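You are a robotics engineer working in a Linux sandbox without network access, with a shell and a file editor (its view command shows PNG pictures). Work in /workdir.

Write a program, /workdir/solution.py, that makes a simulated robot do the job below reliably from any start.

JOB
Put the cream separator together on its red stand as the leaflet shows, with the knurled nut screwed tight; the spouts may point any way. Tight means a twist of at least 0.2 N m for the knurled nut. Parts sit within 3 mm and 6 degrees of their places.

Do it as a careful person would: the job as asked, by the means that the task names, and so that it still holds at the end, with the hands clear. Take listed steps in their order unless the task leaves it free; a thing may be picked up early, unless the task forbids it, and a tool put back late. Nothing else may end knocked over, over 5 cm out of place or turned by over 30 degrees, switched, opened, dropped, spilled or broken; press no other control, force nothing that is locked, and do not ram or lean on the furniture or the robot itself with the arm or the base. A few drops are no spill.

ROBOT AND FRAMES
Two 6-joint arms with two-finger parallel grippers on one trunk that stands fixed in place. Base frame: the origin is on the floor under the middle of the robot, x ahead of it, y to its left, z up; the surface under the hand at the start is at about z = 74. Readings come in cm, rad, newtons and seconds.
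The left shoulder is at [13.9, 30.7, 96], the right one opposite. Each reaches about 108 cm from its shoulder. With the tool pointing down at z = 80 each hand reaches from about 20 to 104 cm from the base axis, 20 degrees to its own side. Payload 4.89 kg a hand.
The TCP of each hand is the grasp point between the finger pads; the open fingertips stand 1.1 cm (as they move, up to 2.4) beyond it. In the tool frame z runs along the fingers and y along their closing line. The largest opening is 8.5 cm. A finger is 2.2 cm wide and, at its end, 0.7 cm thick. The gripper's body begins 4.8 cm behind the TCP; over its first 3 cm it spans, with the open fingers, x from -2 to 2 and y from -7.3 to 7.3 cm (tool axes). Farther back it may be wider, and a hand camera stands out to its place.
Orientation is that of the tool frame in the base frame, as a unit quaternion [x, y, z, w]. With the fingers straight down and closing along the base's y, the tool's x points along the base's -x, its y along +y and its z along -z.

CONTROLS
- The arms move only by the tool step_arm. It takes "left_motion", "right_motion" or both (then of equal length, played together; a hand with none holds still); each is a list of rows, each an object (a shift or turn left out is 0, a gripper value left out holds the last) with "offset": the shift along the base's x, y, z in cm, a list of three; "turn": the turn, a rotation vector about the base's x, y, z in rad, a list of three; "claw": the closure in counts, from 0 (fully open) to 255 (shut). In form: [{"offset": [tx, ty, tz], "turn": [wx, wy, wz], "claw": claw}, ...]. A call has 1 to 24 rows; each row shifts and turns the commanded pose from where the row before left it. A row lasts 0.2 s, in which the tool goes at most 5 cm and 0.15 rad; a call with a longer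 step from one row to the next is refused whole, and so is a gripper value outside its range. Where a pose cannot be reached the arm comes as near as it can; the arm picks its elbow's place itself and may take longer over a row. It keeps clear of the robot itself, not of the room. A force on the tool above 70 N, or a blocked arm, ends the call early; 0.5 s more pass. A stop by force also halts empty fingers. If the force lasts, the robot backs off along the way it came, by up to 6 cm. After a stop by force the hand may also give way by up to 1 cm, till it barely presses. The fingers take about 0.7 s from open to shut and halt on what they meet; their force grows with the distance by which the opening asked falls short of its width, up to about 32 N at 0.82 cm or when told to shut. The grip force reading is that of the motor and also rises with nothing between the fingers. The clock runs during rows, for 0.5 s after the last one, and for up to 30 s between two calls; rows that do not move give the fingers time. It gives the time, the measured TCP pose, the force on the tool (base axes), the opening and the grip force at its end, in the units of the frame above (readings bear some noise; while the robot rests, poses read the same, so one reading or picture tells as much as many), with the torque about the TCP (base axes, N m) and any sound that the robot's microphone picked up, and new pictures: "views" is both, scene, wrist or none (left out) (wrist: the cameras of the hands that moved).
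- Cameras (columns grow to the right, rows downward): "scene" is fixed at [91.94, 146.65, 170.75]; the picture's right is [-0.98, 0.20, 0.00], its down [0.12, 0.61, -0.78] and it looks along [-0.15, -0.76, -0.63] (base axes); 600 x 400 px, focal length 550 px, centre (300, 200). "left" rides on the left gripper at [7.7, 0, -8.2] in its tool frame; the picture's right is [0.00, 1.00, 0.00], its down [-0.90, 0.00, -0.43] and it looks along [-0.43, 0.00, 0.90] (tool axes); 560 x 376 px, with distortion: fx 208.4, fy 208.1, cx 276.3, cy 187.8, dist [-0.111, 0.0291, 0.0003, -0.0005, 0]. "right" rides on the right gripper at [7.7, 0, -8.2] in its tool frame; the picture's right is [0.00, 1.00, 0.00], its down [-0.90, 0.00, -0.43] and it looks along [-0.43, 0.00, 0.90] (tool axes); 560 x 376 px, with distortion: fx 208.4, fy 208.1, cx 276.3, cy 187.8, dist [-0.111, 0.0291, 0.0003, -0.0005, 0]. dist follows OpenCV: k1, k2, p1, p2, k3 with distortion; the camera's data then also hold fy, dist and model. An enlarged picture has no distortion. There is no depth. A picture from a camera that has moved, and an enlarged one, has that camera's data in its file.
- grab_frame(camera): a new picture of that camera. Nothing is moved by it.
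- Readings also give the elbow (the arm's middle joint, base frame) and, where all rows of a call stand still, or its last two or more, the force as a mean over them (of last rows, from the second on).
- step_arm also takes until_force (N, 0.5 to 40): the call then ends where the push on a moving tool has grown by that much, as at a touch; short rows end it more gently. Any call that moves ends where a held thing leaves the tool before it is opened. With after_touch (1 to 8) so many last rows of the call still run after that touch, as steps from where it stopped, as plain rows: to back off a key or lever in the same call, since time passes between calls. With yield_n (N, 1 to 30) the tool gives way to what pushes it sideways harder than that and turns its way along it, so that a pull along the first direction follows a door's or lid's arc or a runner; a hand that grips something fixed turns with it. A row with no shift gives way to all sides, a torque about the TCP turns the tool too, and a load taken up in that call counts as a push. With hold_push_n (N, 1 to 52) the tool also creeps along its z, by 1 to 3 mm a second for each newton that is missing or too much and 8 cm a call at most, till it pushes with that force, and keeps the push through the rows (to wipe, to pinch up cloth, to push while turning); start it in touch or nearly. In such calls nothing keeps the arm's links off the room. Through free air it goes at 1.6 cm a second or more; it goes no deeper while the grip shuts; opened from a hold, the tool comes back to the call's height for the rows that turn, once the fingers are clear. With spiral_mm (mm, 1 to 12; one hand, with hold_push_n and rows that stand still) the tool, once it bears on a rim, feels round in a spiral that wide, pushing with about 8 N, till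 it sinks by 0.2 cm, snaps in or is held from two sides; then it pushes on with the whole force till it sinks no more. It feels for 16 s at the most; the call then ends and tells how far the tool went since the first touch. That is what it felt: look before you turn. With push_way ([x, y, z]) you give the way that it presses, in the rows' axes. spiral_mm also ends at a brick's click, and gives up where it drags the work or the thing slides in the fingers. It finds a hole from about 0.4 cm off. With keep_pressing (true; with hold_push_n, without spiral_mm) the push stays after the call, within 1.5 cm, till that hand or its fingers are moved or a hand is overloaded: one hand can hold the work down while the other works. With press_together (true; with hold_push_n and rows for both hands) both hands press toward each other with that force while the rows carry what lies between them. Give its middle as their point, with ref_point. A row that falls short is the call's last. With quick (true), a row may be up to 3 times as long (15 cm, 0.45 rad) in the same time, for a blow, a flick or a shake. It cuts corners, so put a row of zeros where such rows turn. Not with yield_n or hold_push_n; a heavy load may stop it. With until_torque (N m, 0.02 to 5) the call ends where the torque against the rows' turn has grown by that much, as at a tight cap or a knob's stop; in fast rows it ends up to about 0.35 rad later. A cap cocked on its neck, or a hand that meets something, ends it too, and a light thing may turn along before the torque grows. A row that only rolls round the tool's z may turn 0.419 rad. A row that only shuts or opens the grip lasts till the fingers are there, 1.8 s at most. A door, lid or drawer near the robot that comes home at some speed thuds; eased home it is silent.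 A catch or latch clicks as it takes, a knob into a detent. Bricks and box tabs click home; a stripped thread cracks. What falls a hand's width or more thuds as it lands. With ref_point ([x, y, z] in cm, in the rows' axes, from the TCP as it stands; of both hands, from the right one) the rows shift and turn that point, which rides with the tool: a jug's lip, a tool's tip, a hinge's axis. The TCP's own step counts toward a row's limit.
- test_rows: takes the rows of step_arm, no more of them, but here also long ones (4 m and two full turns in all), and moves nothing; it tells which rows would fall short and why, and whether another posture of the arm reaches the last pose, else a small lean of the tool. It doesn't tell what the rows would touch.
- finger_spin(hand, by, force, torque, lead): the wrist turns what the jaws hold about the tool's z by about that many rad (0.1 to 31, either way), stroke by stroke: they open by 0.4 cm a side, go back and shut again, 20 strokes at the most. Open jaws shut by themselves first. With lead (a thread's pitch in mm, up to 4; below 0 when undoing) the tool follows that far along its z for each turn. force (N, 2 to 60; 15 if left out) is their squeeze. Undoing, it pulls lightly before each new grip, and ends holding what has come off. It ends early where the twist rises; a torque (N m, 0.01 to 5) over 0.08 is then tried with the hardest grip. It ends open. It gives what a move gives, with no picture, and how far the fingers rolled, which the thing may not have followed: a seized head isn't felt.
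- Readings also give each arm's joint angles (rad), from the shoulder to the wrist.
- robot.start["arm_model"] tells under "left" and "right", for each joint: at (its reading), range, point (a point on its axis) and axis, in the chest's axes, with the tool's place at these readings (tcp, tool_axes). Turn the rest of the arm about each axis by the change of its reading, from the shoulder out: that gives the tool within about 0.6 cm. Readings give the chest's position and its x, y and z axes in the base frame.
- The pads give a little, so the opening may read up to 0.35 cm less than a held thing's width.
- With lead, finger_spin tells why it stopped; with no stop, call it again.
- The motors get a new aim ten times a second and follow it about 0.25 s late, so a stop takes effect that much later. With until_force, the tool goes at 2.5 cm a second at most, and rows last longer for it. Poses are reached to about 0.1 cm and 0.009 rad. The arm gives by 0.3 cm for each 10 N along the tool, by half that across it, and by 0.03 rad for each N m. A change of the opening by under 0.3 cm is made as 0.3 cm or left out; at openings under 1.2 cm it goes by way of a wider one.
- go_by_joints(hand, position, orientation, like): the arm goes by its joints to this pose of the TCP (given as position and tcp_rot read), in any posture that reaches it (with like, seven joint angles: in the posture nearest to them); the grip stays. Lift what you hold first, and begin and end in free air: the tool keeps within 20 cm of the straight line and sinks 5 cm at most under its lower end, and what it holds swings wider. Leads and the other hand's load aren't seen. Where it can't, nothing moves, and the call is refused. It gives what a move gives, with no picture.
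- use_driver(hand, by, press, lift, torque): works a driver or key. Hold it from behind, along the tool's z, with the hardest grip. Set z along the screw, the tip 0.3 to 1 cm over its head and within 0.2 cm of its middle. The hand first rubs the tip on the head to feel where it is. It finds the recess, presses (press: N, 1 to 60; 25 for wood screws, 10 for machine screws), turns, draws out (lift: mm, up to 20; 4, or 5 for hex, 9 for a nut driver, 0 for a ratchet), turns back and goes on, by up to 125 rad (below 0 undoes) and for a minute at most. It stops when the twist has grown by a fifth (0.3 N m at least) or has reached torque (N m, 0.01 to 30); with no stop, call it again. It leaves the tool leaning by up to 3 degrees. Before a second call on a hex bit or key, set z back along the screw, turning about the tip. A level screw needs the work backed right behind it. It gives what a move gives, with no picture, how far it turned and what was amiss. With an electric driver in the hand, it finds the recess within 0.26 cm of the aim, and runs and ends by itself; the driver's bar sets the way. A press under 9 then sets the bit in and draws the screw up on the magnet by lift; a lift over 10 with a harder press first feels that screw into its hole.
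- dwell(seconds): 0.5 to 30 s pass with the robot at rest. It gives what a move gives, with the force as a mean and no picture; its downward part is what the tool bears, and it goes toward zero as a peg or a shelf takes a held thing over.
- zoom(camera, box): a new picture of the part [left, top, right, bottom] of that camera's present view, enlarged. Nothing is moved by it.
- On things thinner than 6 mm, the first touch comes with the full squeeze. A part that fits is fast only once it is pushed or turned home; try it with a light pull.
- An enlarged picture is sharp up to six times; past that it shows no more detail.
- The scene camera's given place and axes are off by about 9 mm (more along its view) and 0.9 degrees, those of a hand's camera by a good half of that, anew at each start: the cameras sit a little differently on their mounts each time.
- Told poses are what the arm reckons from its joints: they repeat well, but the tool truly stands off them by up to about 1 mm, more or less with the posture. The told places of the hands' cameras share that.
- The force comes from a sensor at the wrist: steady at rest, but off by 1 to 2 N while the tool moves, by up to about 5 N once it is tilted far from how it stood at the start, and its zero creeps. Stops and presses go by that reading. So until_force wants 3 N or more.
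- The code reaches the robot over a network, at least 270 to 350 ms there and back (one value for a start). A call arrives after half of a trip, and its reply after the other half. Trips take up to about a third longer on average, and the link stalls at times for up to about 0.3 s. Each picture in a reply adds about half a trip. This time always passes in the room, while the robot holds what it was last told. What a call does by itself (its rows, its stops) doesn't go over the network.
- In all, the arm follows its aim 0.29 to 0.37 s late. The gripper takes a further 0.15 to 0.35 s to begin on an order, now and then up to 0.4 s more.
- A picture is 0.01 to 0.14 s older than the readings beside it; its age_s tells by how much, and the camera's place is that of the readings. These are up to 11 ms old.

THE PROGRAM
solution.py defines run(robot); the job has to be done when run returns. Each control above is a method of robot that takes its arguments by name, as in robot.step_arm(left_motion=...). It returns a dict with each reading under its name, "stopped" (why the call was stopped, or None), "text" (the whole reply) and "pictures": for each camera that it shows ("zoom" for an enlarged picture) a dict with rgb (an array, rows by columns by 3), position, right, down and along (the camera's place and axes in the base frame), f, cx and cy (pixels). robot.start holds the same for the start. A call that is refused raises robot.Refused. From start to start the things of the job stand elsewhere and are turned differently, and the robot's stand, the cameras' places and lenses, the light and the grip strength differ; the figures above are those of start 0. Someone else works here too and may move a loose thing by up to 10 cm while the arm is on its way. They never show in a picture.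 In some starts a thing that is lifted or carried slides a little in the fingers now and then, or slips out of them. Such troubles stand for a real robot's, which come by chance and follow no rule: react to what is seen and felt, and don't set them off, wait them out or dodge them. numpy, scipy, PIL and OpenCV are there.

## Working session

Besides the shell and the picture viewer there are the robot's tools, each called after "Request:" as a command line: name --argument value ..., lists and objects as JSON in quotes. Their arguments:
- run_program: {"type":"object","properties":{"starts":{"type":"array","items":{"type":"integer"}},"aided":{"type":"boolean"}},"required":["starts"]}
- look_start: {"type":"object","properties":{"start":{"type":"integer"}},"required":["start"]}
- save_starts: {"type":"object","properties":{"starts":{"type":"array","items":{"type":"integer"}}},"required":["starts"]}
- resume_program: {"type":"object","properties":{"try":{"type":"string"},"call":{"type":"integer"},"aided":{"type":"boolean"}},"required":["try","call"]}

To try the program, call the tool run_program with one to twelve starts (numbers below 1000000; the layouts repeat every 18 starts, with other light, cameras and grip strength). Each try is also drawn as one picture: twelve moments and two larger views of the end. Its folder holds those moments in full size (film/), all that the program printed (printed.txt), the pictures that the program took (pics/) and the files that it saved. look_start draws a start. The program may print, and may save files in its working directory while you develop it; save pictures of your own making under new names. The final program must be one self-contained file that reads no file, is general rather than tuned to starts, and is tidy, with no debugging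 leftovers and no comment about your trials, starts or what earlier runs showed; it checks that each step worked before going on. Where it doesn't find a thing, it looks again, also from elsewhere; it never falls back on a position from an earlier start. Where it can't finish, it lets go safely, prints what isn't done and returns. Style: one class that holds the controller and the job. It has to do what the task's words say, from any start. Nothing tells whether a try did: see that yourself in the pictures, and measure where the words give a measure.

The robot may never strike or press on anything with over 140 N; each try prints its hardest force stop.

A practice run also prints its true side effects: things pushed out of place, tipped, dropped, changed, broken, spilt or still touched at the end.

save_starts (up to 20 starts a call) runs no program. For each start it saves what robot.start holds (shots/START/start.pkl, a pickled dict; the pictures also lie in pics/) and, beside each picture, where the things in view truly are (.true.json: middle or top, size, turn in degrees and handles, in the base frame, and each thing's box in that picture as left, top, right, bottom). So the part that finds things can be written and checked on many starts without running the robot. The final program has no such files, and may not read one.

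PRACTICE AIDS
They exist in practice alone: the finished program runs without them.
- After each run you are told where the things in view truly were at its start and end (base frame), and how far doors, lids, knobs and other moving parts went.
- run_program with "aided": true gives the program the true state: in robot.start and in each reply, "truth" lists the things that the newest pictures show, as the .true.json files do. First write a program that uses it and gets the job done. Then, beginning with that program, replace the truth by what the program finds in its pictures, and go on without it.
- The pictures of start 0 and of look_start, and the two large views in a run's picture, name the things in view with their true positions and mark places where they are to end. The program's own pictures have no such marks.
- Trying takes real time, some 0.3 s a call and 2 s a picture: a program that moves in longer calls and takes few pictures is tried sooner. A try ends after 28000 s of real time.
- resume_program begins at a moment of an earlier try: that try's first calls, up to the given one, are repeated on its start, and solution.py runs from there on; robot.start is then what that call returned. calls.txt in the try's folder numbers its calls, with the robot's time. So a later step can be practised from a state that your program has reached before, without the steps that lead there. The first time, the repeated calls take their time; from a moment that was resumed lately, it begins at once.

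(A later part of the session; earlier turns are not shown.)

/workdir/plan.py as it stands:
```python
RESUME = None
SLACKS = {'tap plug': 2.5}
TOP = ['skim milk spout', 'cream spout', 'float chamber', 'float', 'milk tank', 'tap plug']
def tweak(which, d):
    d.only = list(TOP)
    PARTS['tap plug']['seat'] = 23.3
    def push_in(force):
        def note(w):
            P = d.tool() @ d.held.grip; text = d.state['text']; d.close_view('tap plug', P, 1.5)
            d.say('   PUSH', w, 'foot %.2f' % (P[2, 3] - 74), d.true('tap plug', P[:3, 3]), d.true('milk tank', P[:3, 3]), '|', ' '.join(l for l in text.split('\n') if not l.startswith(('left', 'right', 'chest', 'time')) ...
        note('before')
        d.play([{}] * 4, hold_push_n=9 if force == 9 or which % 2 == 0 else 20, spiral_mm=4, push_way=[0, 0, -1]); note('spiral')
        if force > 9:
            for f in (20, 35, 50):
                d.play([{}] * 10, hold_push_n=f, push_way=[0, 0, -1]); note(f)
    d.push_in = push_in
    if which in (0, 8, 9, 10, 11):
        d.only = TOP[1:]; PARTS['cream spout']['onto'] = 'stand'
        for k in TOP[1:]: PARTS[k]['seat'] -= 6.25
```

```bash
cd /workdir && cat src/c_motion.py && cat dev.py
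```

```text
    # ------------------------------------------------------------------ the arms and what is in their way

    def shoulder(self, hand):
        return np.add(self.robot.start['arm_model'][hand]['point'][0], self.robot.start['chest position'])

    def arm(self, tools, hand, gap):
        """For tool frames: balls round the arm (the fingers' first), their radii, the slack in
        reach (below 0: out of reach) and the yaw that the joints' turns add up to."""
        base = self.shoulder(hand)
        side = np.sign(base[1])
        along = tools[:, :3, 2]
        head = tools[:, :3, 3] - 24.2 * along
        distance = norm(head[:, :2] - base[:2])
        heading = (np.arctan2(head[:, 1] - base[1], head[:, 0] - base[0]) +
                   side * np.arcsin(np.minimum(13.4 / distance, 1)))
        out, left = circle(1, 0, heading), circle(1, 0, heading + np.pi / 2)
        inward, link = -side * left, unit(np.cross(along, left))
        wrist = head - 10 * link
        forward, upward = ((wrist - base) * out).sum(1), wrist[:, 2] - base[2]
        span = np.hypot(forward, upward)
        rise = np.arctan2(upward, forward) + np.arccos(np.clip((span ** 2 + 269.6) / (85 * span), -1, 1))
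        elbow = base + 42.5 * (np.cos(rise)[:, None] * out + np.sin(rise)[:, None] * UP)
        roll = np.arctan2((np.cross(link, tools[:, :3, 0]) * along).sum(1), -(link * tools[:, :3, 0]).sum(1))
        slack = np.min([80.6 - span, forward - 12, 20 * (2.95 - np.abs(roll)),
                        40 * (.9 - np.abs((along * left).sum(1)))], 0)
        half, tip = gap / 2, fingertip(gap)
        own = [(0, way * y, z, r) for way in (1, -1) for y, z, r in (
            (half + .4, tip - 1.1, 1.2), (half + .7, tip - 3.3, 1.5), (half + 1.3, tip - 6.2, 2.2), (4.2, -8, 2.5))]
        own += [(0, 0, -10, 4), (8.2, 0, -9.3, 2.4), (-4.2, 0, -10.3, 2.8)]
        own += [(0, 0, z, 4.3) for z in (-14.5, -19, -23, -26)]
        own = np.array(own)
        joint = wrist - 12.7 * inward
        links = [(wrist + 5 * link, 4.3), (wrist - link, 4.3), (wrist - 6 * inward, 4.3),
                 (joint - 2 * inward, 4.2), (joint + 2 * inward, 4.2), (elbow, 6.2), (elbow + 13.8 * inward, 6.5)]
        links += [(joint + share * (elbow - joint), 4.2) for share in np.arange(.12, .9, .125)]
        links += [(base + 13.8 * inward + share * (elbow - base), 5.8) for share in (.25, .5, .75)]
        balls = np.concatenate([carry(tools, own[:, :3]), np.stack([ball for ball, _ in links], 1)], 1)
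        return balls, np.r_[own[:, 3], [radius for _, radius in links]], slack, heading + roll

    def poses_of(self, tools, hand):
        upright = tools[:, :3, :3] @ DOWN
        lean = swing(upright[:, :, 2])
        twist = spin(-lean) @ upright
        yaw = np.arctan2(twist[:, 1, 0], twist[:, 0, 0])
        lean = np.einsum('nij,nj->ni', spin(-yaw[:, None] * UP), lean)
        yaw += 2 * np.pi * np.round((self.arm(tools, hand, 0)[3] - yaw) / (2 * np.pi))
        return np.c_[tools[:, :3, 3], yaw, lean[:, :2]]

    def posts(self, near):
        """Upright cylinders (x, y, radius, top, may the fingers touch it) round all that stands about."""
        posts = [(70, 0, 999, self.table, bool(near))]
        posts += [(*post, any(norm(thing.pose[:2, 3] - post[:2]) < 2 for thing in near)) for post in self.holders]
        for thing in self.stack + self.waiting:
            x, y, foot = thing.pose[:3, 3]
            touch = any(thing is other for other in near)
            outline = np.array(PARTS[thing.kind]['outline'])
            radius, height = extent(thing.kind)
            posts.append((x, y, radius, foot + outline[outline[:, 0] > .6 * radius, 1].max(), touch))
            posts.append((x, y, outline[outline[:, 0] <= .6 * radius, 0].max(initial=0) * .7, foot + height, touch))
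            if 'pipe' in PARTS[thing.kind]:
                height, length = PARTS[thing.kind]['pipe']
                posts += [(x, y, .75, z + .9, False)
                          for x, y, z in carry(thing.pose, circle(np.linspace(6.4, length - .5, 4), height, 0))]
        if self.leaflet is None:
            posts.append((110, 0, 82, self.table + LEAFLET[2], False))
        else:
            beside = frame(self.stack[0].pose[:3, 3], self.leaflet[:3, :3])
            crank = [(x, 7.5, 0) for x in range(-2, 10, 2)] + [(8, 9.5, 0), (8, 11.5, 0)]
            posts += [(x, y, 1.4, self.table + 10.5, False) for x, y, _ in carry(beside, np.array(crank))]
            posts.append((*beside[:2, 3], 8.5, self.table + 1.5, False))
        return np.array(posts, float)

    @staticmethod
    def hull(kind):
        """Points round a part, in its frame."""
        radius, height = extent(kind)
        angles = np.arange(16) * np.pi / 8
        points = [circle(radius, 0, angles), circle(radius, height, angles), np.zeros((1, 3))]
        if 'pipe' in PARTS[kind]:
            height, length = PARTS[kind]['pipe']
            points.append(circle(np.linspace(7, length + .5, 4), height - .7, 0))
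        return np.vstack(points)

    def clearance(self, tools, hand, gap, load=None, near=()):
        """For each tool frame, the room round arm and load points; below 0 also when out of reach.

        Fingers and load may touch the things in near.
        """
        balls, radii, slack, _ = self.arm(tools, hand, gap)
        touching = np.arange(len(radii)) < 9
        if load is not None:
            balls = np.concatenate([balls, load], 1)
            radii, touching = np.r_[radii, np.zeros(load.shape[1])], np.r_[touching, np.ones(load.shape[1], bool)]
        posts = self.posts(near)
        beside = np.hypot(balls[..., :1] - posts[:, 0], balls[..., 1:2] - posts[:, 1]) - posts[:, 2]
        above = balls[..., 2:] - posts[:, 3]
        room = np.where((beside > 0) & (above > 0), np.hypot(beside, above), np.maximum(beside, above))
        room = np.where(touching[:, None] & (posts[:, 4] > 0), 99, room).min(2)
        if self.leaflet is not None:
            half, back, high = LEAFLET
            x, y, z = np.moveaxis(carry(np.linalg.inv(self.leaflet), balls), -1, 0)
            front, top = (z * back - y * high) / np.hypot(back, high), z - high
            at_edge = (y < back) & ((y - back) * back + top * high > 0)
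            across = np.where(at_edge, np.hypot(y - back, top), np.maximum(np.maximum(front, top), y - 38))
            past = np.abs(x) - half
            room = np.minimum(room, np.where((across > 0) & (past > 0), np.hypot(across, past),
                                             np.maximum(across, past)) - .5)
        other = self.helper if hand == self.hand else self.hand
        others, sizes, _, _ = self.arm(self.tool(other)[None], other, self.gap(other))
        squares = np.square(balls).sum(-1)[..., None] + np.square(others[0]).sum(-1) - 2 * balls @ others[0].T
        room = np.minimum(room, (np.sqrt(np.abs(squares)) - sizes).min(2))
        return np.where(slack < 0, slack - 9, (room - radii).min(1))

    @staticmethod
    def between(corners, pace):
        """Poses along straight stretches between these, at most this share of a full row apart."""
        poses = [corners[0][None]]
        for start, end in zip(corners, corners[1:]):
            step = end - start
            rows = max(norm(step[:3]) / 4.8, (abs(step[3]) + norm(step[4:])) / .146)
            poses.append(np.linspace(start, end, int(np.ceil(rows / pace - 1e-6)) + 1)[1:])
        return np.vstack(poses)

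    def route(self, goal, hand, gap):
        """The corners of a short and clear way from where a hand is to a tool frame."""
        start, end = self.poses_of(np.stack([self.tool(hand), goal]), hand)
        load = carry(self.held.grip, self.hull(self.held.kind)) if self.held and hand == self.hand else None

        def room(poses):
            tools = tool_frames(poses)
            return self.clearance(tools, hand, gap, None if load is None else carry(tools, load))

        def lack(way):
            """How much room is wanting along a way; less is asked near ends that have little."""
            poses = self.between(way, .4)
            wanted = [free + .3 * norm(poses[:, :3] - pose[:3]) - .1 for free, pose in zip(ends, (start, end))]
            return np.maximum(np.minimum(3, np.minimum(*wanted)) - room(poses), 0)[1:]

        ends = np.maximum(room(np.stack([start, end])), 0)
        if not lack([start, end]).any():
            return [start, end]
        aside = unit(np.cross(UP, end[:3] - start[:3]))
        levels = [min(start[2], end[2]) + 3] + [max(start[2], end[2]) + more for more in (0, 4, 9, 15, 22, 30)]
        ways = []
        for level, draw, bend in itertools.product(levels, (0, 7, 16), (0, 10, -10, 22, -22)):
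            first, last = start.copy(), end.copy()
            for corner in (first, last):
                home = self.shoulder(hand)[:2] - corner[:2]
                corner[:2] += unit(home) * np.clip(norm(home) - 70, 0, draw)
                corner[2] = max(corner[2], level)
            ways.append(np.array([start, first, (first + last) / 2 + np.r_[bend * aside, 0, 0, 0], last, end]))
        ways.sort(key=lambda way: len(self.between(way, .25)) + .5 * way[:, 2].max())
        best, least = None, np.inf
        for count in range(len(ways) + 900):
            way = ways[count] if count < len(ways) else best + np.outer(
                np.eye(5)[self.random.integers(1, 4)],
                self.random.normal(size=6) * (5, 5, 5, .3, .1, .1) * self.random.choice([.3, 1, 2]))
            cost = norm(lack(way))
            if cost < least:
                best, least = way, cost
            if least < (.3 if count > len(ways) else 1e-6):
                break
        if lack(best).max() > 2:
            raise RuntimeError('there is no clear way for the %s hand' % hand)
        return best

    # ------------------------------------------------------------------ moving

    def play(self, rows, hand=None, **options):
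        """Plays rows, in as many calls as it takes. Returns why it was stopped, if it was."""
        for first in range(0, len(rows), 24):
            self.state = self.robot.step_arm(**{(hand or self.hand) + '_motion': rows[first:first + 24]}, **options)
            if self.state['stopped']:
                break
        return self.state['stopped']

    @staticmethod
    def counts(gap):
        return int(np.clip(round(255 * (1 - gap / 8.5)), 0, 255))

    def rows_along(self, corners, pace=1.):
        tools = tool_frames(self.between(corners, pace))
        turns = tools[1:, :3, :3] @ np.swapaxes(tools[:-1, :3, :3], 1, 2)
        return [{'offset': offset.tolist(), 'turn': Rotation.from_matrix(turn).as_rotvec().tolist()}
                for offset, turn in zip(np.diff(tools[:, :3, 3], axis=0), turns)]

    def rows_to(self, goal, hand=None, pace=1.):
        hand = hand or self.hand
        return self.rows_along(self.poses_of(np.stack([self.tool(hand), goal]), hand), pace)

    @staticmethod
    def rows_by(shift, step):
        count = max(1, int(np.ceil(norm(shift) / step)))
        return [{'offset': (np.asarray(shift) / count).tolist()} for _ in range(count)]

    def travel(self, goal, hand=None, gap=None):
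        """Goes through free air to a tool frame, setting empty fingers to this opening on the way."""
        hand = hand or self.hand
        for _ in range(3):
            rows = self.rows_along(self.route(goal, hand, max(gap or 0, self.gap(hand))), .7 if self.held else 1.)
            if gap is not None:
                rows = [{**(rows or [{}])[0], 'claw': self.counts(gap)}] + rows[1:] + [{}] * (4 - len(rows))
            stopped = self.play(rows, hand)
            self.check_hold()
            miss = np.linalg.inv(goal) @ self.tool(hand)
            if norm(miss[:3, 3]) < .5 and np.trace(miss[:3, :3]) > 2.998:
                return
            if stopped:
                self.play(self.rows_by(3 * UP, 1.5), hand)
        raise RuntimeError('the %s hand did not get where it should' % hand)

    def check_hold(self):
        """Raises when the part that should be in the fingers is gone."""
        if self.held and self.gap() < .4 * PARTS[self.held.kind]['grip'][3]:
            kind, self.held = self.held.kind, None
            raise RuntimeError('the %s slipped from the fingers' % kind)

    def strain(self, room):
        """The cost of having only so much room."""
        return np.where(room < .3, 999 - room, 2 * np.square(np.maximum(3.5 - room, 0)))

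    def aim_at(self, point, distance):
        """Takes the camera to where it sees a point from about this far, clear of the shut fingers."""
        home = point[:2] - self.shoulder(self.hand)[:2]
        turns, tilts, factors = np.array(list(itertools.product((0, .6, -.6, 1.3, -1.3), np.arange(5) * .2,
                                                                (1, 1.25, 1.6)))).T
        poses = np.c_[np.tile(point, (len(turns), 1)), np.arctan2(home[1], home[0]) + turns, 0 * tilts, -tilts]
        tools = tool_frames(poses) @ frame(np.outer(factors * distance, (.23, 0, -1)) - (5.8, 0, 0))
        costs = np.abs(turns) + 5 * tilts + 4 * factors + self.strain(self.clearance(tools, self.hand, 0))
        self.travel(tools[np.argmin(costs)], gap=0)

    def look_at(self, point, distance=34.):
        """A wide and an enlarged view of the table round a point."""
        self.aim_at(point, distance)
        rows, columns = self.robot.start['pictures'][self.hand]['rgb'].shape[:2]
        return [self.wide_view(), self.zoom([.2 * columns, .08 * rows, .8 * columns, .68 * rows])]

    # ------------------------------------------------------------------ grips

    @staticmethod
    def grips(radius, low, high, width, tilts, flare=0.):
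        """Tool frames in a part's frame that pinch it, tilted about the closing line; and those tilts."""
        pad = np.array(list(itertools.product(np.linspace(-1.1, 1.1, 12), [0],
                                              fingertip(width) - np.linspace(0, 2.4, 13))))
        found = []
        for tilt, side in itertools.product(tilts, (1, -1) if radius else (1,)):
            axes = spin([0, -tilt, 0]) @ DOWN
            x, _, z = (pad @ axes.T).T
            middle = x[z <= z.min() + high - low].mean()
            wall = frame([0, side * radius, low], spin([-side * flare, 0, 0]))
            found.append((wall @ frame([-middle, 0, -z.min()], axes), tilt))
        return [np.array(column) for column in zip(*found)]

    def seat_of(self, kind):
        """The frame of the place where the next part belongs."""
        guide = next(thing for thing in self.stack if thing.kind == PARTS[kind]['onto'])
        height = PARTS[kind]['seat'] + DISC_PITCH * sum(thing.kind == kind for thing in self.stack)
        return frame([*carry(guide.pose, UP[None] * extent(guide.kind)[1] * .8)[0, :2], self.table + height])

    def over_stand(self, pose):
        return norm(pose[:2, 3] - self.stack[0].pose[:2, 3]) < 4

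    def top_at(self, pose):
        """How high the stack or the holder at a part's place reaches."""
        tops = [top for x, y, _, top in self.holders if np.hypot(x - pose[0, 3], y - pose[1, 3]) < 2]
        if self.over_stand(pose):
            tops += [thing.pose[2, 3] + extent(thing.kind)[1] for thing in self.stack]
        return max(tops + [pose[2, 3] + .5])

    def clear_of(self, pose):
        """The shift that lifts a part from this place, clear of what it sits on."""
        return UP * (self.top_at(pose) + 2.5 - pose[2, 3])

    def rise_over(self, kind, pose):
        """The shift that lifts the fingers from their grip on a part, to look at it from clear above."""
        top = max(extent(kind)[1], self.top_at(pose) - pose[2, 3] if self.over_stand(pose) else 0)
        return UP * (top - PARTS[kind]['grip'][1] + (5.5 if 'disc' in kind else 4))

    def on_holder(self, thing):
        return abs(thing.pose[2, 3] - self.table - PARTS[thing.kind]['rest']) < .3

    def ways_to_take(self, thing):
        """Tool frames in a waiting part's frame, by tilt and by turn; their tilts; and the room they have."""
        radius, low, high, width, opening = PARTS[thing.kind]['grip']
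        if thing.kind == 'rubber ring':
            tilts = (-.8, .8)
        else:
            tilts = (0, -.2, -.4, -.6, -.8, .2, .4) + ((-.95, .6, .8) if radius else ())
        grips, tilts = self.grips(radius, low if self.on_holder(thing) else max(low, .05), high, width, tilts,
                                  PARTS[thing.kind].get('flare', 0))
        grips = (turned(TURNS)[None] @ grips[:, None]).reshape(-1, 4, 4)
        tools, near = thing.pose @ grips, [thing] + (self.stack if self.over_stand(thing.pose) else [])
        room = np.minimum(self.clearance(tools, self.hand, opening, near=near),
                          self.clearance(frame(self.rise_over(thing.kind, thing.pose)) @ tools, self.hand, opening))
        return grips, tilts, room.reshape(len(tilts), -1)

    def plan_grip(self, thing):
        """The tool frame, in the part's frame, that suits both taking it and setting it down at its goal."""
        kind, hand, near = thing.kind, self.hand, self.stack + [thing]
        radius, _, _, width, opening = PARTS[kind]['grip']
        grips, tilts, room = self.ways_to_take(thing)
        takes, gives, over = thing.pose @ grips, thing.goal @ grips, frame(self.clear_of(thing.goal))
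        load = np.tile(carry(over @ thing.goal, self.hull(kind)[:33]), (len(gives), 1, 1))
        take_costs = self.strain(room)
        give_costs = self.strain(np.minimum(self.clearance(gives, hand, opening, near=near),
                                            self.clearance(over @ gives, hand, width, load, near))).reshape(room.shape)
        if kind == 'rubber ring' and self.on_holder(thing):
            take_costs += 150 * np.cos(TURNS) ** 2
        take_yaws, give_yaws = (self.poses_of(tools, hand)[:, 3].reshape(room.shape) for tools in (takes, gives))
        now = self.poses_of(self.tool()[None], hand)[0, 3]
        leaning = np.where(tilts > 0, 30, 14) * np.abs(tilts) + (0 if radius else 30) * (tilts != 0)
        take_costs += 1.5 * np.abs(take_yaws - now) + leaning[:, None]
        total = take_costs + (give_costs[:, None] + 2 * np.abs(give_yaws[:, None] - take_yaws[..., None])).min(2)
        if total.min() > 900:
            raise RuntimeError('the %s is out of reach' % kind)
        return grips[np.argmin(total + self.random.uniform(0, .5, room.shape))]

    def plan_seating(self, turns):
        """The tool frame that holds the part upright at its goal, turned by the best of these angles."""
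        thing = self.held
        now = self.tool() @ thing.grip
        parts = frame(thing.goal[:3, 3]) @ turned(turns) @ frame([0, 0, 0], spin(-swing(now[:3, 2])) @ now[:3, :3])
        tools = parts @ np.linalg.inv(thing.grip)
        room = np.minimum(*(self.clearance(lift @ tools, self.hand, PARTS[thing.kind]['grip'][4],
                                           carry(lift @ parts, self.hull(thing.kind)), self.stack + [thing])
                            for lift in (np.eye(4), frame(self.clear_of(thing.goal)))))
        yaws = self.poses_of(np.concatenate([self.tool()[None], tools]), self.hand)[:, 3]
        return tools[np.argmin(self.strain(room) + 2 * np.abs(yaws[1:] - yaws[0]))]


# ===== development wrapper (not part of the final program) =====
import pickle, time, traceback, os
np.set_printoptions(precision=2, suppress=True, linewidth=200)
exec(open('/workdir/plan.py').read())
LOG = open('log.txt', 'w')
class Counted:
    def __init__(s, robot): s.r = robot; s.start = robot.start; s.Refused = robot.Refused; s.n = 0; s.truth = None
    def __getattr__(s, name):
        def call(**k):
            s.n += 1; r = getattr(s.r, name)(**k)
            if r.get('truth'): s.truth = r['truth']
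            return r
        return call
class Dev(Assembler):
    def say(s, *a): print(f"{s.robot.n:3d} {s.state['time_s']:5.0f}", *a, file=LOG, flush=True)
    def true(s, kind, p):
        T = [t for t in s.robot.truth or [] if t['name'] == kind]
        if not T: return ''
        t = min(T, key=lambda t: np.hypot(t['centre'][0] - p[0], t['centre'][1] - p[1]) + abs(t['foot_top_z'][0] - p[2]))
        a = np.radians(t['yaw']); c = np.array(t['centre'][:2]) - ((t['size'][0] - 11.15) / 2 * np.array([np.cos(a), np.sin(a)]) if 'spout' in kind else 0)
        return f"TRUE {c} {t['foot_top_z']} tilt {t['tilt']} yaw {t['yaw']}"
    def view_of(s, picture, camera):
        v = super().view_of(picture, camera); v.n = s.robot.n; return v
    def fit(s, kind, pose, views, spread, axes=None, others=(), tries=2500):
        P, q = super().fit(kind, pose, views, spread, axes, others, tries)
        if tries > 100:
            d = P[:3, 3] - pose[:3, 3]
            s.say('   fit', kind, f'q{q:.2f}', P[:3, 3], 'd', d, 'tilt', np.degrees(swing(P[:3, 2])[:2]).round(1), s.true(kind, P[:3, 3]))
            s.fits.append(dict(n=s.robot.n, kind=kind, pose=pose, P=P, q=q, spread=spread, axes=axes, others=others, cal=s.mount_error, tool=s.tool(), gap=s.gap(),
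                               views=[{k: v for k, v in vars(w).items() if k != 'fields'} for w in views]))
            v = views[0]; im = v.rgb[:, :, ::-1].copy()
            for u in s.project(v, carry(P, s.contour(kind, P, v, others)[0])): cv2.circle(im, (int(round(u[0])), int(round(u[1]))), 1, (0, 255, 0), -1)
            cv2.imwrite(f"f{s.robot.n:03d}_{kind.replace(' ', '')[:9]}.png", im)
        return P, q
    def play(s, rows, hand=None, **o):
        h = hand or s.hand; r = super().play(rows, hand, **o)
        if r or o or (rows and 'claw' in rows[0] and len(rows) == 1):
            s.say('   play', h[0], len(rows), *[f'{k[6:]}={v}' for k, v in o.items()], s.tool(h)[:3, 3], 'F', *s.state[h + '_wrist_force'], 'T', *s.state[h + '_torque'], 'gap', s.gap(h), '| STOP ' + r[11:55] if r else '')
        for line in s.state.get('text', '').split('\n') if rows else []:
            if 'sound' in line.lower() or 'heard' in line.lower() or 'short' in line.lower(): s.say('   text', line[:200])
        return r
    def recognise(s, views, fallen=False):
        n = len(s.waiting); super().recognise(views, fallen)
        s.say('recognise', '|'.join(f'{t.kind[:8]} {t.score:.2f} {t.pose[0,3]:.1f},{t.pose[1,3]:.1f}' for t in s.waiting[n:]), 'MISSING', s.missing())
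        s.seen.append([{k: v for k, v in vars(w).items() if k != 'fields'} for w in views])
    def calibrate(s, views):
        r = super().calibrate(views); s.say('calibrate', r, s.stack[0].pose[:3, 3], s.mount_error * [1, 1, 1, 57, 57, 57]); return r
    def with_heading(s, kind, pose, views):
        P = super().with_heading(kind, pose, views)
        if 'pipe' in PARTS[kind] or 'ring' in kind: s.say('   heading', kind, round(np.degrees(np.arctan2(P[1, 0], P[0, 0]))), s.true(kind, P[:3, 3])[-9:])
        return P
    def shows_rubber(s, view, pose):
        s.say('   redness', s.colours(view, carry(pose, circle(3.57, .3, np.arange(12) * np.pi / 6)), s.bodies()[1:2])[:, 0], 'steel', s.colours(view, carry(pose, circle(2.6, .6, np.arange(6) * np.pi / 3)), s.bodies()[1:2])[:, 0])
        return super().shows_rubber(view, pose)
    def find_leaflet(s, views):
        r = super().find_leaflet(views); s.say('leaflet', round(r, 2), s.leaflet[:2, 3], np.degrees(np.arctan2(*s.leaflet[1::-1, 0])).round(1)); return r
    def plan_grip(s, thing):
        g = super().plan_grip(thing); s.say('  grip', thing.kind, s.poses_of((thing.pose @ g)[None], s.hand)[0]); return g
    def lower(s, d, f):
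        r = super().lower(d, f); s.say('  lowered', r, 'foot over table %.2f' % ((s.tool() @ s.held.grip)[2, 3] - s.table), 'seat %.2f' % (s.held.goal[2, 3] - s.table)); return r
    def drag(s, sp, p): s.say('  DRAG', sp.pose[:3, 3], s.poses_of(p[None], s.hand)[0], s.pipe_pinch(sp, sp.pose)[1]); super().drag(sp, p); s.say('  dragged', sp.pose[:3, 3])
    def swing_pipe(s, sp): s.say('  SWING'); s.save('swing'); super().swing_pipe(sp); s.say('  swung', sp.pose[:3, 3], round(np.degrees(np.arctan2(*sp.pose[1::-1, 0]))))
    def plan_sweep(s, sp, pts):
        w = super().plan_sweep(sp, pts); s.say('  sweep', None if w is None else (s.room_without(sp, w, 1.8), w[0, :3, 2], w[-1, :3, 2])); return w
    def inspect(s, thing, lifted=0.):
        r = super().inspect(thing, lifted); s.say('  inspect', thing.kind, r, 'miss', thing.pose[:3, 3] - s.seat_of(thing.kind)[:3, 3]); return r
    def save(s, name):
        pickle.dump({k: v for k, v in vars(s).items() if k not in ('robot', 'state', 'sections', 'fits', 'seen') and not callable(v)}, open(f'state{s.robot.n + s.base:03d}_{name}.pkl', 'wb'))
    def add(s, kind):
        if s.skip: s.skip -= 1; return
        global SLACK
        if s.only is not None:
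            if kind not in s.only: return
            s.only.remove(kind)
        s.say('ADD', kind); s.save(kind.replace(' ', '')); SLACK = SLACKS.get(kind, .25); super().add(kind)
    def tighten(s):
        if s.stack[-1].kind != 'knurled nut' or s.no_tighten: return
        s.say('TIGHTEN'); s.save('tighten'); super().tighten()
    def missing(s):
        kinds = list(FULL)
        for t in s.stack[1:] + s.waiting: kinds.remove(t.kind)
        return kinds
    def survey(s):
        if not RESUME: return super().survey()
        vars(s).update({k: v for k, v in pickle.load(open(RESUME, 'rb')).items() if k not in ('skip', 'no_tighten', 'base', 'only')})
        s.skip = len(s.stack) - 1; s.base = int(os.path.basename(RESUME)[5:8]); s.no_tighten = 'tighten' not in RESUME and 'knurled nut' in [t.kind for t in s.stack]
FULL = list(ORDER)
_print = print
def run(robot):
    global print
    which = None
    for n in range(18):
        if np.allclose(pickle.load(open(f'/workdir/shots/{n}/start.pkl', 'rb'))['pictures']['scene']['position'], robot.start['pictures'].get('scene', {}).get('position', 0), atol=.02): which = n
    d = Dev(Counted(robot)); d.fits = []; d.seen = []; d.skip = 0; d.base = 0; d.no_tighten = False; d.only = None
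    tweak(which, d)
    def both(*a, **k):
        _print(*a, **k)
        if 'file' not in k: d.say('PRINT', *a)
    print = both
    try: d.run()
    except Exception: d.say(traceback.format_exc())
    d.save('end'); d.say('END')
    pickle.dump(d.fits, open('fits.pkl', 'wb')); pickle.dump(d.seen, open('seen.pkl', 'wb'))
    _print(' ' * 1500)
```

```bash
cd /workdir && cat src/b_vision.py
```

```text
    # ------------------------------------------------------------------ pictures

    def tool(self, hand=None):
        hand = hand or self.hand
        return frame(self.state[hand + '_position'],
                     Rotation.from_quat(self.state[hand + '_tcp_rot']).as_matrix())

    def gap(self, hand=None):
        return self.state[(hand or self.hand) + '_finger_gap']

    def view_of(self, picture, camera):
        """A picture with its camera's data and the boxes of the fingers that hide part of it."""
        boxes = []
        if camera != 'scene':
            half = self.gap(camera) / 2
            tip = fingertip(2 * half)
            for side in (1, -1):
                for x, inner, outer, back, end in ((1.25, half - .12, half + 1, 4, -.15),
                                                   (1.55, half - .12, half + 2.2, 7, 2.9),
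                                                   (2.1, 0, half + 4, 11, 4.9)):
                    boxes.append((self.tool(camera), (-x, side * inner, tip - back), (x, side * outer, tip - end)))
        axes = np.array([picture['right'], picture['down'], picture['along']]).T
        return SimpleNamespace(rgb=picture['rgb'], place=frame(picture['position'], axes), camera=camera,
                               focal=np.array([picture['f'], picture.get('fy', picture['f'])]),
                               centre=np.array([picture['cx'], picture['cy']]),
                               dist=picture.get('dist', (0, 0)), boxes=boxes, fields={})

    def eye(self, view):
        """The frame of a view's camera, corrected for how the working hand's camera truly sits."""
        if view.camera != self.hand:
            return view.place
        return view.place @ frame(self.mount_error[:3], spin(self.mount_error[3:]))

    def project(self, view, points):
        eye = self.eye(view)
        local = (points - eye[:3, 3]) @ eye[:3, :3]
        flat = local[..., :2] / np.maximum(local[..., 2:], .01)
        square = np.minimum(np.square(flat).sum(-1, keepdims=True), 9)
        return view.centre + view.focal * flat * (1 + view.dist[0] * square + view.dist[1] * square ** 2)

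    def zoom(self, box):
        reply = self.robot.zoom(camera=self.hand, box=[int(round(edge)) for edge in box])
        return self.view_of(reply['pictures']['zoom'], self.hand)

    def wide_view(self):
        return self.view_of(self.robot.grab_frame(camera=self.hand)['pictures'][self.hand], self.hand)

    def close_view(self, kind, pose, margin=1.):
        """An enlarged picture of the place where a part is thought to be."""
        lens = self.view_of(self.robot.start['pictures'][self.hand], self.hand)
        start = frame(self.robot.start[self.hand + '_position'],
                      Rotation.from_quat(self.robot.start[self.hand + '_tcp_rot']).as_matrix())
        lens.place = self.tool() @ np.linalg.inv(start) @ lens.place
        angles = np.arange(12) * np.pi / 6
        points = np.vstack([circle(r + margin, z, angles) for r, z in PARTS[kind]['outline']])
        size = np.array(lens.rgb.shape[1::-1])
        pixels = np.clip(self.project(lens, carry(pose, points)), 0, size)
        half = size * max(np.max(np.ptp(pixels, axis=0) / size), 1 / 6) / 2
        middle = np.clip((pixels.min(0) + pixels.max(0)) / 2, half, size - half)
        return self.zoom([*(middle - half), *(middle + half)])

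    @staticmethod
    def edge_field(rgb, blur):
        """Per pixel, the gradient's doubled direction and its energy, scaled so that faint edges have 1."""
        image = cv2.GaussianBlur(np.sqrt(rgb.astype(np.float32) + 8), (0, 0), blur)
        dx, dy = (cv2.Sobel(image, -1, *order) * (.6 * blur) for order in ((1, 0), (0, 1)))
        xx, yy, xy = (cv2.transform(product, np.ones((1, 3))) for product in (dx * dx, dy * dy, dx * dy))
        return np.dstack([xx - yy, 2 * xy, xx + yy])

    def edges_at(self, view, pixels, normals, blur):
        """How well edges at these pixels agree with these normals (-1 to 1), and how strong they are."""
        if blur not in view.fields:
            view.fields[blur] = self.edge_field(view.rgb, blur)
        spots = np.clip(pixels, -9, 9999).astype(np.float32)
        values = cv2.remap(view.fields[blur], spots, None, cv2.INTER_LINEAR)
        x, y = normals[..., 0], normals[..., 1]
        across = values[..., 0] * (x * x - y * y) + values[..., 1] * 2 * x * y
        return across / (values[..., 2] + 1), across + values[..., 2]

    @staticmethod
    def section(kind):
        """A part's section as a mask of 50 pixels per cm, a little shrunk."""
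        mask = np.zeros((600, 600), np.uint8)
        cv2.fillPoly(mask, [np.int32(np.round(np.array(PARTS[kind]['outline']) * 50))], 1)
        return cv2.erode(mask, np.ones((5, 5), np.uint8)) > 0

    def in_sight(self, view, points, bodies=()):
        """Which points lie in the picture, hidden by neither fingers, leaflet nor these (kind, frame)."""
        pixels = self.project(view, points)
        seen = ((pixels > 3) & (pixels < np.array(view.rgb.shape[1::-1]) - 4)).all(-1)
        eye = self.eye(view)[None, :3, 3]
        boxes = list(view.boxes)
        if self.leaflet is not None:
            sheet = self.leaflet @ frame([0, 0, 0], spin([-np.arctan2(*LEAFLET[1:]), 0, 0]))
            boxes.append((sheet, (-LEAFLET[0], 0, 0), (LEAFLET[0], 1, np.hypot(*LEAFLET[1:]))))
        for place, *corners in boxes:
            back = np.linalg.inv(place)
            origin = carry(back, eye)
            reach = (np.array(corners)[:, None] - origin) / (carry(back, points) - origin + 1e-9)
            enter, leave = reach.min(0).max(-1), reach.max(0).min(-1)
            seen &= (enter > leave) | (enter > 1) | (leave < 0)
        for kind, place in bodies:
            back = np.linalg.inv(place)
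            local, origin = carry(back, points)[:, None], carry(back, eye)[0]
            levels = np.arange(.05, extent(kind)[1], .1)
            share = (levels - local[..., 2]) / (origin[2] - local[..., 2])
            radii = norm(local[..., :2] + share[..., None] * (origin[:2] - local[..., :2]))
            solid = self.sections[kind][np.int32(levels * 50), np.int32(np.minimum(radii * 50, 599))]
            seen &= ~(solid & (share > 0)).any(1)
        return seen

    def normals(self, view, points, tangents):
        along = unit(self.project(view, points + .01 * tangents) - self.project(view, points))
        return along[..., ::-1] * (1, -1)

    def contour(self, kind, pose, view, others=()):
        """The points of a part's rims and side lines that a view sees (in its frame), and their normals."""
        points, tangents = [], []
        for radius, height in PARTS[kind]['rims']:
            angles = np.linspace(0, 2 * np.pi, int(40 * np.sqrt(radius)), endpoint=False)
            points.append(circle(radius, height, angles))
            tangents.append(circle(1, 0, angles + np.pi / 2))
        x, y, _ = carry(np.linalg.inv(pose), self.eye(view)[None, :3, 3])[0]
        outline = PARTS[kind]['outline']
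        for (radius, low), (next_radius, high) in zip(outline, outline[1:]):
            if radius == next_radius < .8 * np.hypot(x, y) and high - low > 1:
                for side in (1, -1):
                    angle = np.arctan2(y, x) + side * np.arccos(radius / np.hypot(x, y))
                    points.append(circle(radius, np.arange(low + .2, high - .1, .3), angle))
                    tangents.append(np.tile(UP, (len(points[-1]), 1)))
        points, tangents = np.vstack(points), np.vstack(tangents)
        seen = self.in_sight(view, carry(pose, points), [(kind, pose), *others])
        return points[seen], self.normals(view, carry(pose, points[seen]), tangents[seen] @ pose[:3, :3].T)

    def match(self, kind, pose, view, width, others=()):
        """Contour points, the edge pixels found within this many pixels of them, and their normals."""
        points, normals = self.contour(kind, pose, view, others)
        if len(points) == 0:
            return points, normals, normals
        steps = np.arange(-width, width + .01, .25)
        line = self.project(view, carry(pose, points))[:, None] + normals[:, None] * steps[:, None]
        agreement, strength = self.edges_at(view, line, normals[:, None], 1.)
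        peak = np.zeros(strength.shape, bool)
        peak[:, 1:-1] = (strength[:, 1:-1] >= strength[:, :-2]) & (strength[:, 1:-1] > strength[:, 2:])
        worth = peak * (agreement > .3) * np.abs(strength) ** .25 * np.exp(-(steps / width) ** 2)
        found = worth.max(1) > 0
        return points[found], line[np.arange(len(line)), worth.argmax(1)][found], normals[found]

    def misfit(self, pose, views, matches):
        """Distances in pixels between contour and edges, softened for outliers and weighed as 25 readings."""
        misses = np.concatenate([((self.project(view, carry(pose, points)) - pixels) * normals).sum(-1)
                                 for view, (points, pixels, normals) in zip(views, matches)]) / .6
        return np.sign(misses) * np.sqrt(np.log1p(misses ** 2) * 25 * len(views) / max(len(misses), 50))

    def fit(self, kind, pose, views, spread, axes=None, others=(), tries=2500):
        """The frame that lays a part's contour on the edges in these views, and how well (0 to 1).

        spread gives the likely shifts and turns from pose, along and about the given axes.
        """
        spread = np.array(spread) + 1e-4
        axes = frame(pose[:3, 3] + UP * extent(kind)[1] / 2) if axes is None else axes
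        inner = np.linalg.inv(axes) @ pose

        def moved(change):
            change = change * spread
            return axes @ frame(change[..., :3], spin(change[..., 3:])) @ inner

        def scores(poses, blur, thin):
            total, count = np.zeros(len(poses)), 0
            for view in views:
                points, normals = (array[::thin] for array in self.contour(kind, poses[0], view, others))
                if len(points):
                    total += self.edges_at(view, self.project(view, carry(poses, points)), normals, blur)[0].sum(1)
                    count += len(points)
            return total / max(count, 60 / thin)

        best = np.zeros((1, 6))
        for scale, blur, count in ((1, 3., tries), (.3, 2., tries // 2), (.1, 1., tries // 3)):
            noise = self.random.normal(size=(count, 6)) * self.random.choice([.4, 1, 1.6], (count, 1))
            changes = np.vstack([best, best[self.random.integers(len(best), size=count)] + scale * noise])
            worth = scores(moved(changes), blur, 2) - .015 * norm(changes)
            best = changes[np.argsort(-worth)[:10]]
        change = best[0]
        for width in (4, 2.5, 2):
            matches = [self.match(kind, moved(change), view, width, others) for view in views]
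            change = least_squares(lambda x: np.r_[self.misfit(moved(x), views, matches), x], change,
                                   max_nfev=12).x
        return moved(change), scores(moved(change[None]), 1., 1)[0]

    # ------------------------------------------------------------------ finding things

    def from_above(self, view, middle, step, cells):
        """A view redrawn on a level square round a point, rows along y, and where it is valid."""
        def grid(count):
            line = (np.arange(count) + .5 - count / 2) * step * cells / count
            return middle + np.stack(np.broadcast_arrays(line[None], line[:, None], 0), -1)
        coarse = grid(cells // 4)
        pixels = np.clip(self.project(view, coarse), -99, 9999).astype(np.float32)
        image = cv2.remap(view.rgb, cv2.resize(pixels, (cells, cells)), None, cv2.INTER_CUBIC)
        valid = np.uint8(self.in_sight(view, coarse.reshape(-1, 3)).reshape(coarse.shape[:2]))
        valid = cv2.erode(valid, np.ones((3, 3), np.uint8), borderValue=0)
        return image, cv2.resize(np.float32(valid), (cells, cells))

    def spot_stand(self, views):
        """Where the views show a red disc of the stand's size and height, and how clearly."""
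        middle, step, cells = np.array([70, 0, self.table + 7.5]), .5, 320
        distance = np.hypot(*np.mgrid[-22:23, -22:23]) * step
        disc, ring = distance < 5.6, (distance > 8) & (distance < 11)
        total = 0
        for view in views:
            image, valid = self.from_above(view, middle, step, cells)
            red, green, blue = np.moveaxis(np.float32(image), -1, 0)
            mask = valid * ((red + 4 > 2.1 * (green + 4)) & (red > 1.5 * blue) & (red > 40))
            total = total + cv2.filter2D(mask, -1, disc / disc.sum() - .5 * ring / ring.sum())
        cell = np.array(np.unravel_index(total.argmax(), total.shape))[::-1]
        return np.r_[middle[:2] + (cell + .5 - cells / 2) * step, self.table], total.max()

    def calibrate(self, views):
        """Fits the hand camera's seat and the stand's place together to several views of the stand."""
        stand = self.stack[0]
        poses = [self.fit('stand', stand.pose, [view], (1, 1, .5, 0, 0, 0)) for view in views]
        good = [(view, pose) for view, (pose, quality) in zip(views, poses) if quality > .4]
        if len(good) < 3:
            return False
        views, poses = zip(*good)
        guess = np.r_[np.zeros(6), stand.pose[:2, 3], TABLE]
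        spread = np.r_[.4, .4, .4, .01, .01, .01, 9, 9, .05]
        change = np.zeros(9)

        def apply(x):
            values = guess + x * spread
            self.mount_error, stand.pose, self.table = values[:6], frame(values[6:]), values[8]

        def residuals(x):
            apply(x)
            return np.r_[self.misfit(stand.pose, views, matches), x]

        centres = [self.project(view, carry(pose, circle(5, 8.8, np.arange(4) * np.pi / 2))) for view, pose in good]

        def rough(x):
            apply(x)
            marks = carry(stand.pose, circle(5, 8.8, np.arange(4) * np.pi / 2))
            return np.r_[np.ravel([self.project(view, marks) - pixels for view, pixels in zip(views, centres)]), x]

        change = least_squares(rough, change, loss='soft_l1').x
        for width in (4, 2.5, 2):
            apply(change)
            matches = [self.match('stand', stand.pose, view, width) for view in views]
            change = least_squares(residuals, change, max_nfev=20).x
        apply(change)
        return self.fit('stand', stand.pose, views, np.zeros(6), tries=9)[1] > .4

    def find_leaflet(self, views):
        """Finds the leaflet by its four edges. Its frame lies in the middle of its lower edge, y backward."""
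        half, back, high = LEAFLET
        corners = np.array([(-half, 0, .4), (half, 0, .4), (half, back, high), (-half, back, high), (-half, 0, .4)])
        shares = (np.arange(14)[:, None, None] + .5) / 14
        points = (corners[:-1] + shares * np.diff(corners, axis=0)).reshape(-1, 3)
        tangents = np.tile(unit(np.diff(corners, axis=0)), (14, 1))

        def frames(guesses):
            return self.stack[0].pose @ turned(guesses[:, 0]) @ frame(np.c_[guesses[:, 1:], np.zeros(len(guesses))])

        guesses = np.array(list(itertools.product(np.arange(0, 2 * np.pi, .07), np.arange(-12, 13, 3.),
                                                  np.arange(8, 21, 1.5))))
        for blur, scale, keep in ((3., 1, 60), (3., .5, 30), (2., .25, 10), (2., .12, 5), (1., .06, 5), (1., 0, 1)):
            places = frames(guesses)
            spots, ways = carry(places, points), tangents @ np.swapaxes(places[:, :3, :3], 1, 2)
            worth = sum(self.edges_at(view, self.project(view, spots), self.normals(view, spots, ways),
                                      blur)[0].mean(1) for view in views)
            best = np.repeat(guesses[np.argsort(-worth)[:keep]], 1500 // keep, 0)
            guesses = best + scale * self.random.normal(size=best.shape) * (.04, 2, 1)
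        self.leaflet = frames(guesses[:1])[0]
        return worth.max()

    def candidates(self, views, wanted):
        """Likely (score, kind, foot) for each wanted (kind, rest height), by voting for circles."""
        step, cells = .16, 800
        middle = np.r_[self.stack[0].pose[:2, 3], self.table + 3]
        waves = np.fft.fftfreq(cells)[None] + 1j * np.fft.fftfreq(cells)[:, None]
        rings = np.int32(np.abs(waves[:, :cells // 2 + 1]) * 4000 + .5)
        votes = {want: np.zeros((cells, cells), np.float32) for want in wanted}
        weights = {want: np.full((cells, cells), .6, np.float32) for want in wanted}
        for view in views:
            image, valid = self.from_above(view, middle, step, cells)
            field = self.edge_field(image, 1.)
            field = field[..., :2] / (field[..., 2:] + 1) * valid[..., None]
            twist = np.exp(2j * np.angle(waves[:, :cells // 2 + 1]))
            spectrum = np.fft.rfft2(field[..., 0]) * twist.real + np.fft.rfft2(field[..., 1]) * twist.imag
            eye = self.eye(view)[:3, 3] - middle
            nadir = eye[:2] / step + cells / 2 - .5
            for kind, rest in wanted:
                rims = [rim for rim in PARTS[kind]['rims'] if rim[1] > 0] + PARTS[kind].get('cues', [])
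                for radius, height in rims:
                    scale = eye[2] / (eye[2] - (rest + height - 3))
                    size = radius * scale / step
                    kernel = -jv(2, np.arange(3000) / 4000 * 2 * np.pi * size)
                    vote = np.float32(np.fft.irfft2(spectrum * kernel[rings]))
                    cover = cv2.blur(valid, (int(2 * size) | 1,) * 2)
                    share = np.sqrt(radius) / np.sqrt([r for r, _ in rims]).sum()
                    shift = np.c_[np.eye(2) / scale, nadir * (1 - 1 / scale)]
                    votes[kind, rest] += share * cv2.warpAffine(vote, shift, (cells, cells))
                    weights[kind, rest] += share * cv2.warpAffine(cover, shift, (cells, cells))
        found = []
        for kind, rest in wanted:
            worth = np.float32(votes[kind, rest] / weights[kind, rest])
            for _ in range(ORDER.count(kind) + 4):
                _, score, _, cell = cv2.minMaxLoc(worth)
                cv2.circle(worth, cell, 12, 0, -1)
                place = middle[:2] + (np.array(cell) + .5 - cells / 2) * step
                found.append((score, kind, np.r_[place, self.table + rest]))
        return sorted(found, key=lambda entry: -entry[0])

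    def colours(self, view, points, bodies=()):
        """The logarithmic colours, as in TINTS, at points of a view; not a number where it can't see."""
        pixels = np.float32(np.clip(self.project(view, points), -9, 9999))
        red, green, blue = np.log(cv2.remap(view.rgb, pixels[None], None, cv2.INTER_LINEAR)[0] + 8.).T
        return np.where(self.in_sight(view, points, bodies)[:, None], np.c_[red - green, blue - green, green], np.nan)

    def tint_match(self, kind, pose, views):
        """From 0 to 1, how well the colour at a place suits a kind of part."""
        radius, height, tint = TINTS[kind]
        angles = np.arange(24) * np.pi / 12
        around = np.r_[pose[:2, 3], self.table] + circle(extent(kind)[0] + 2, 0, angles)
        found = []
        for view in views:
            own, ground = (self.colours(view, points, [(kind, pose)])
                           for points in (carry(pose, circle(radius, height, angles)), around))
            if min(np.isfinite(own).sum(), np.isfinite(ground).sum()) > 15:
                found.append(np.nanmedian(own, 0) - np.nanmedian(ground, 0))
        if not found:
            return .5
        return np.exp(-.5 * np.square((np.mean(found, 0) - tint) / (.2, .33, .65)).sum())

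    def with_heading(self, kind, pose, views):
        """The part's frame with its x along a spout's pipe, or along the rails that bear the ring."""
        if 'pipe' in PARTS[kind]:
            height, length = PARTS[kind]['pipe']
            angles = np.arange(180) * np.pi / 90
            points = carry(pose, circle(np.linspace(6.5, length - .5, 6), height, angles[:, None]).reshape(-1, 3))
            worth = np.zeros(180)
            for view in views:
                hue = self.colours(view, points, [(kind, pose)])[:, :2] @ TINTS[kind][2][:2]
                if np.isfinite(hue).any():
                    worth = worth + np.nan_to_num(np.clip(hue - np.nanmedian(hue), 0, .3)).reshape(180, -1).sum(1)
            return pose @ turned(angles[np.argmax(gaussian_filter1d(worth, 2, mode='wrap'))])
        if kind == 'rubber ring':
            inside = np.hypot(*np.mgrid[:64, :64] - 31.5) < 28
            total = np.zeros(2)
            for view in views:
                image, valid = self.from_above(view, pose[:3, 3], .1, 64)
                field = self.edge_field(image, 1.5)
                total += (field[..., :2] / (field[..., 2:] + 3) * valid[..., None])[inside].sum(0)
            return frame(pose[:3, 3]) @ turned(np.arctan2(total[1], total[0]) / 2 + np.pi / 2)
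        return pose

    def crowded(self, kind, foot):
        """Whether a part here would overlap the leaflet or a thing that is known."""
        along, behind, _ = carry(np.linalg.inv(self.leaflet), foot[None])[0]
        return (abs(along) < LEAFLET[0] and 0 < behind < 25) or any(
            norm(thing.pose[:2, 3] - foot[:2]) < .85 * (extent(kind)[0] + extent(thing.kind)[0])
            for thing in self.stack[:1] + self.waiting)

    def missing(self):
        """The kinds of the parts that are neither fitted nor known to be waiting somewhere."""
        kinds = ORDER[len(self.stack) - 1:]
        for thing in self.waiting:
            kinds.remove(thing.kind)
        return kinds

    def recognise(self, views, fallen=False):
        """Adds the missing parts that these views show to the waiting ones."""
        wanted = [(kind, rest) for kind in dict.fromkeys(self.missing())
                  for rest in {PARTS[kind]['rest'], 0 if fallen else PARTS[kind]['rest']}]
        scored = []
        for vote, kind, foot in self.candidates(views, wanted):
            near = sorted((view for view in views if self.in_sight(view, foot[None] + UP * extent(kind)[1])[0]),
                          key=lambda view: norm(self.eye(view)[:2, 3] - foot[:2]) / view.focal[0])[:3]
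            if vote > .2 and near and not self.crowded(kind, foot):
                pose, quality = self.fit(kind, frame(foot), near, (.15, .15, 0, 0, 0, 0), tries=30)
                scored.append((quality * (.3 + .7 * self.tint_match(kind, pose, near)), kind, pose, near))
        for score, kind, pose, near in sorted(scored, key=lambda entry: -entry[0]):
            if score > .4 and kind in self.missing() and not self.crowded(kind, pose[:3, 3]):
                self.waiting.append(SimpleNamespace(kind=kind, pose=self.with_heading(kind, pose, near), score=score))
```

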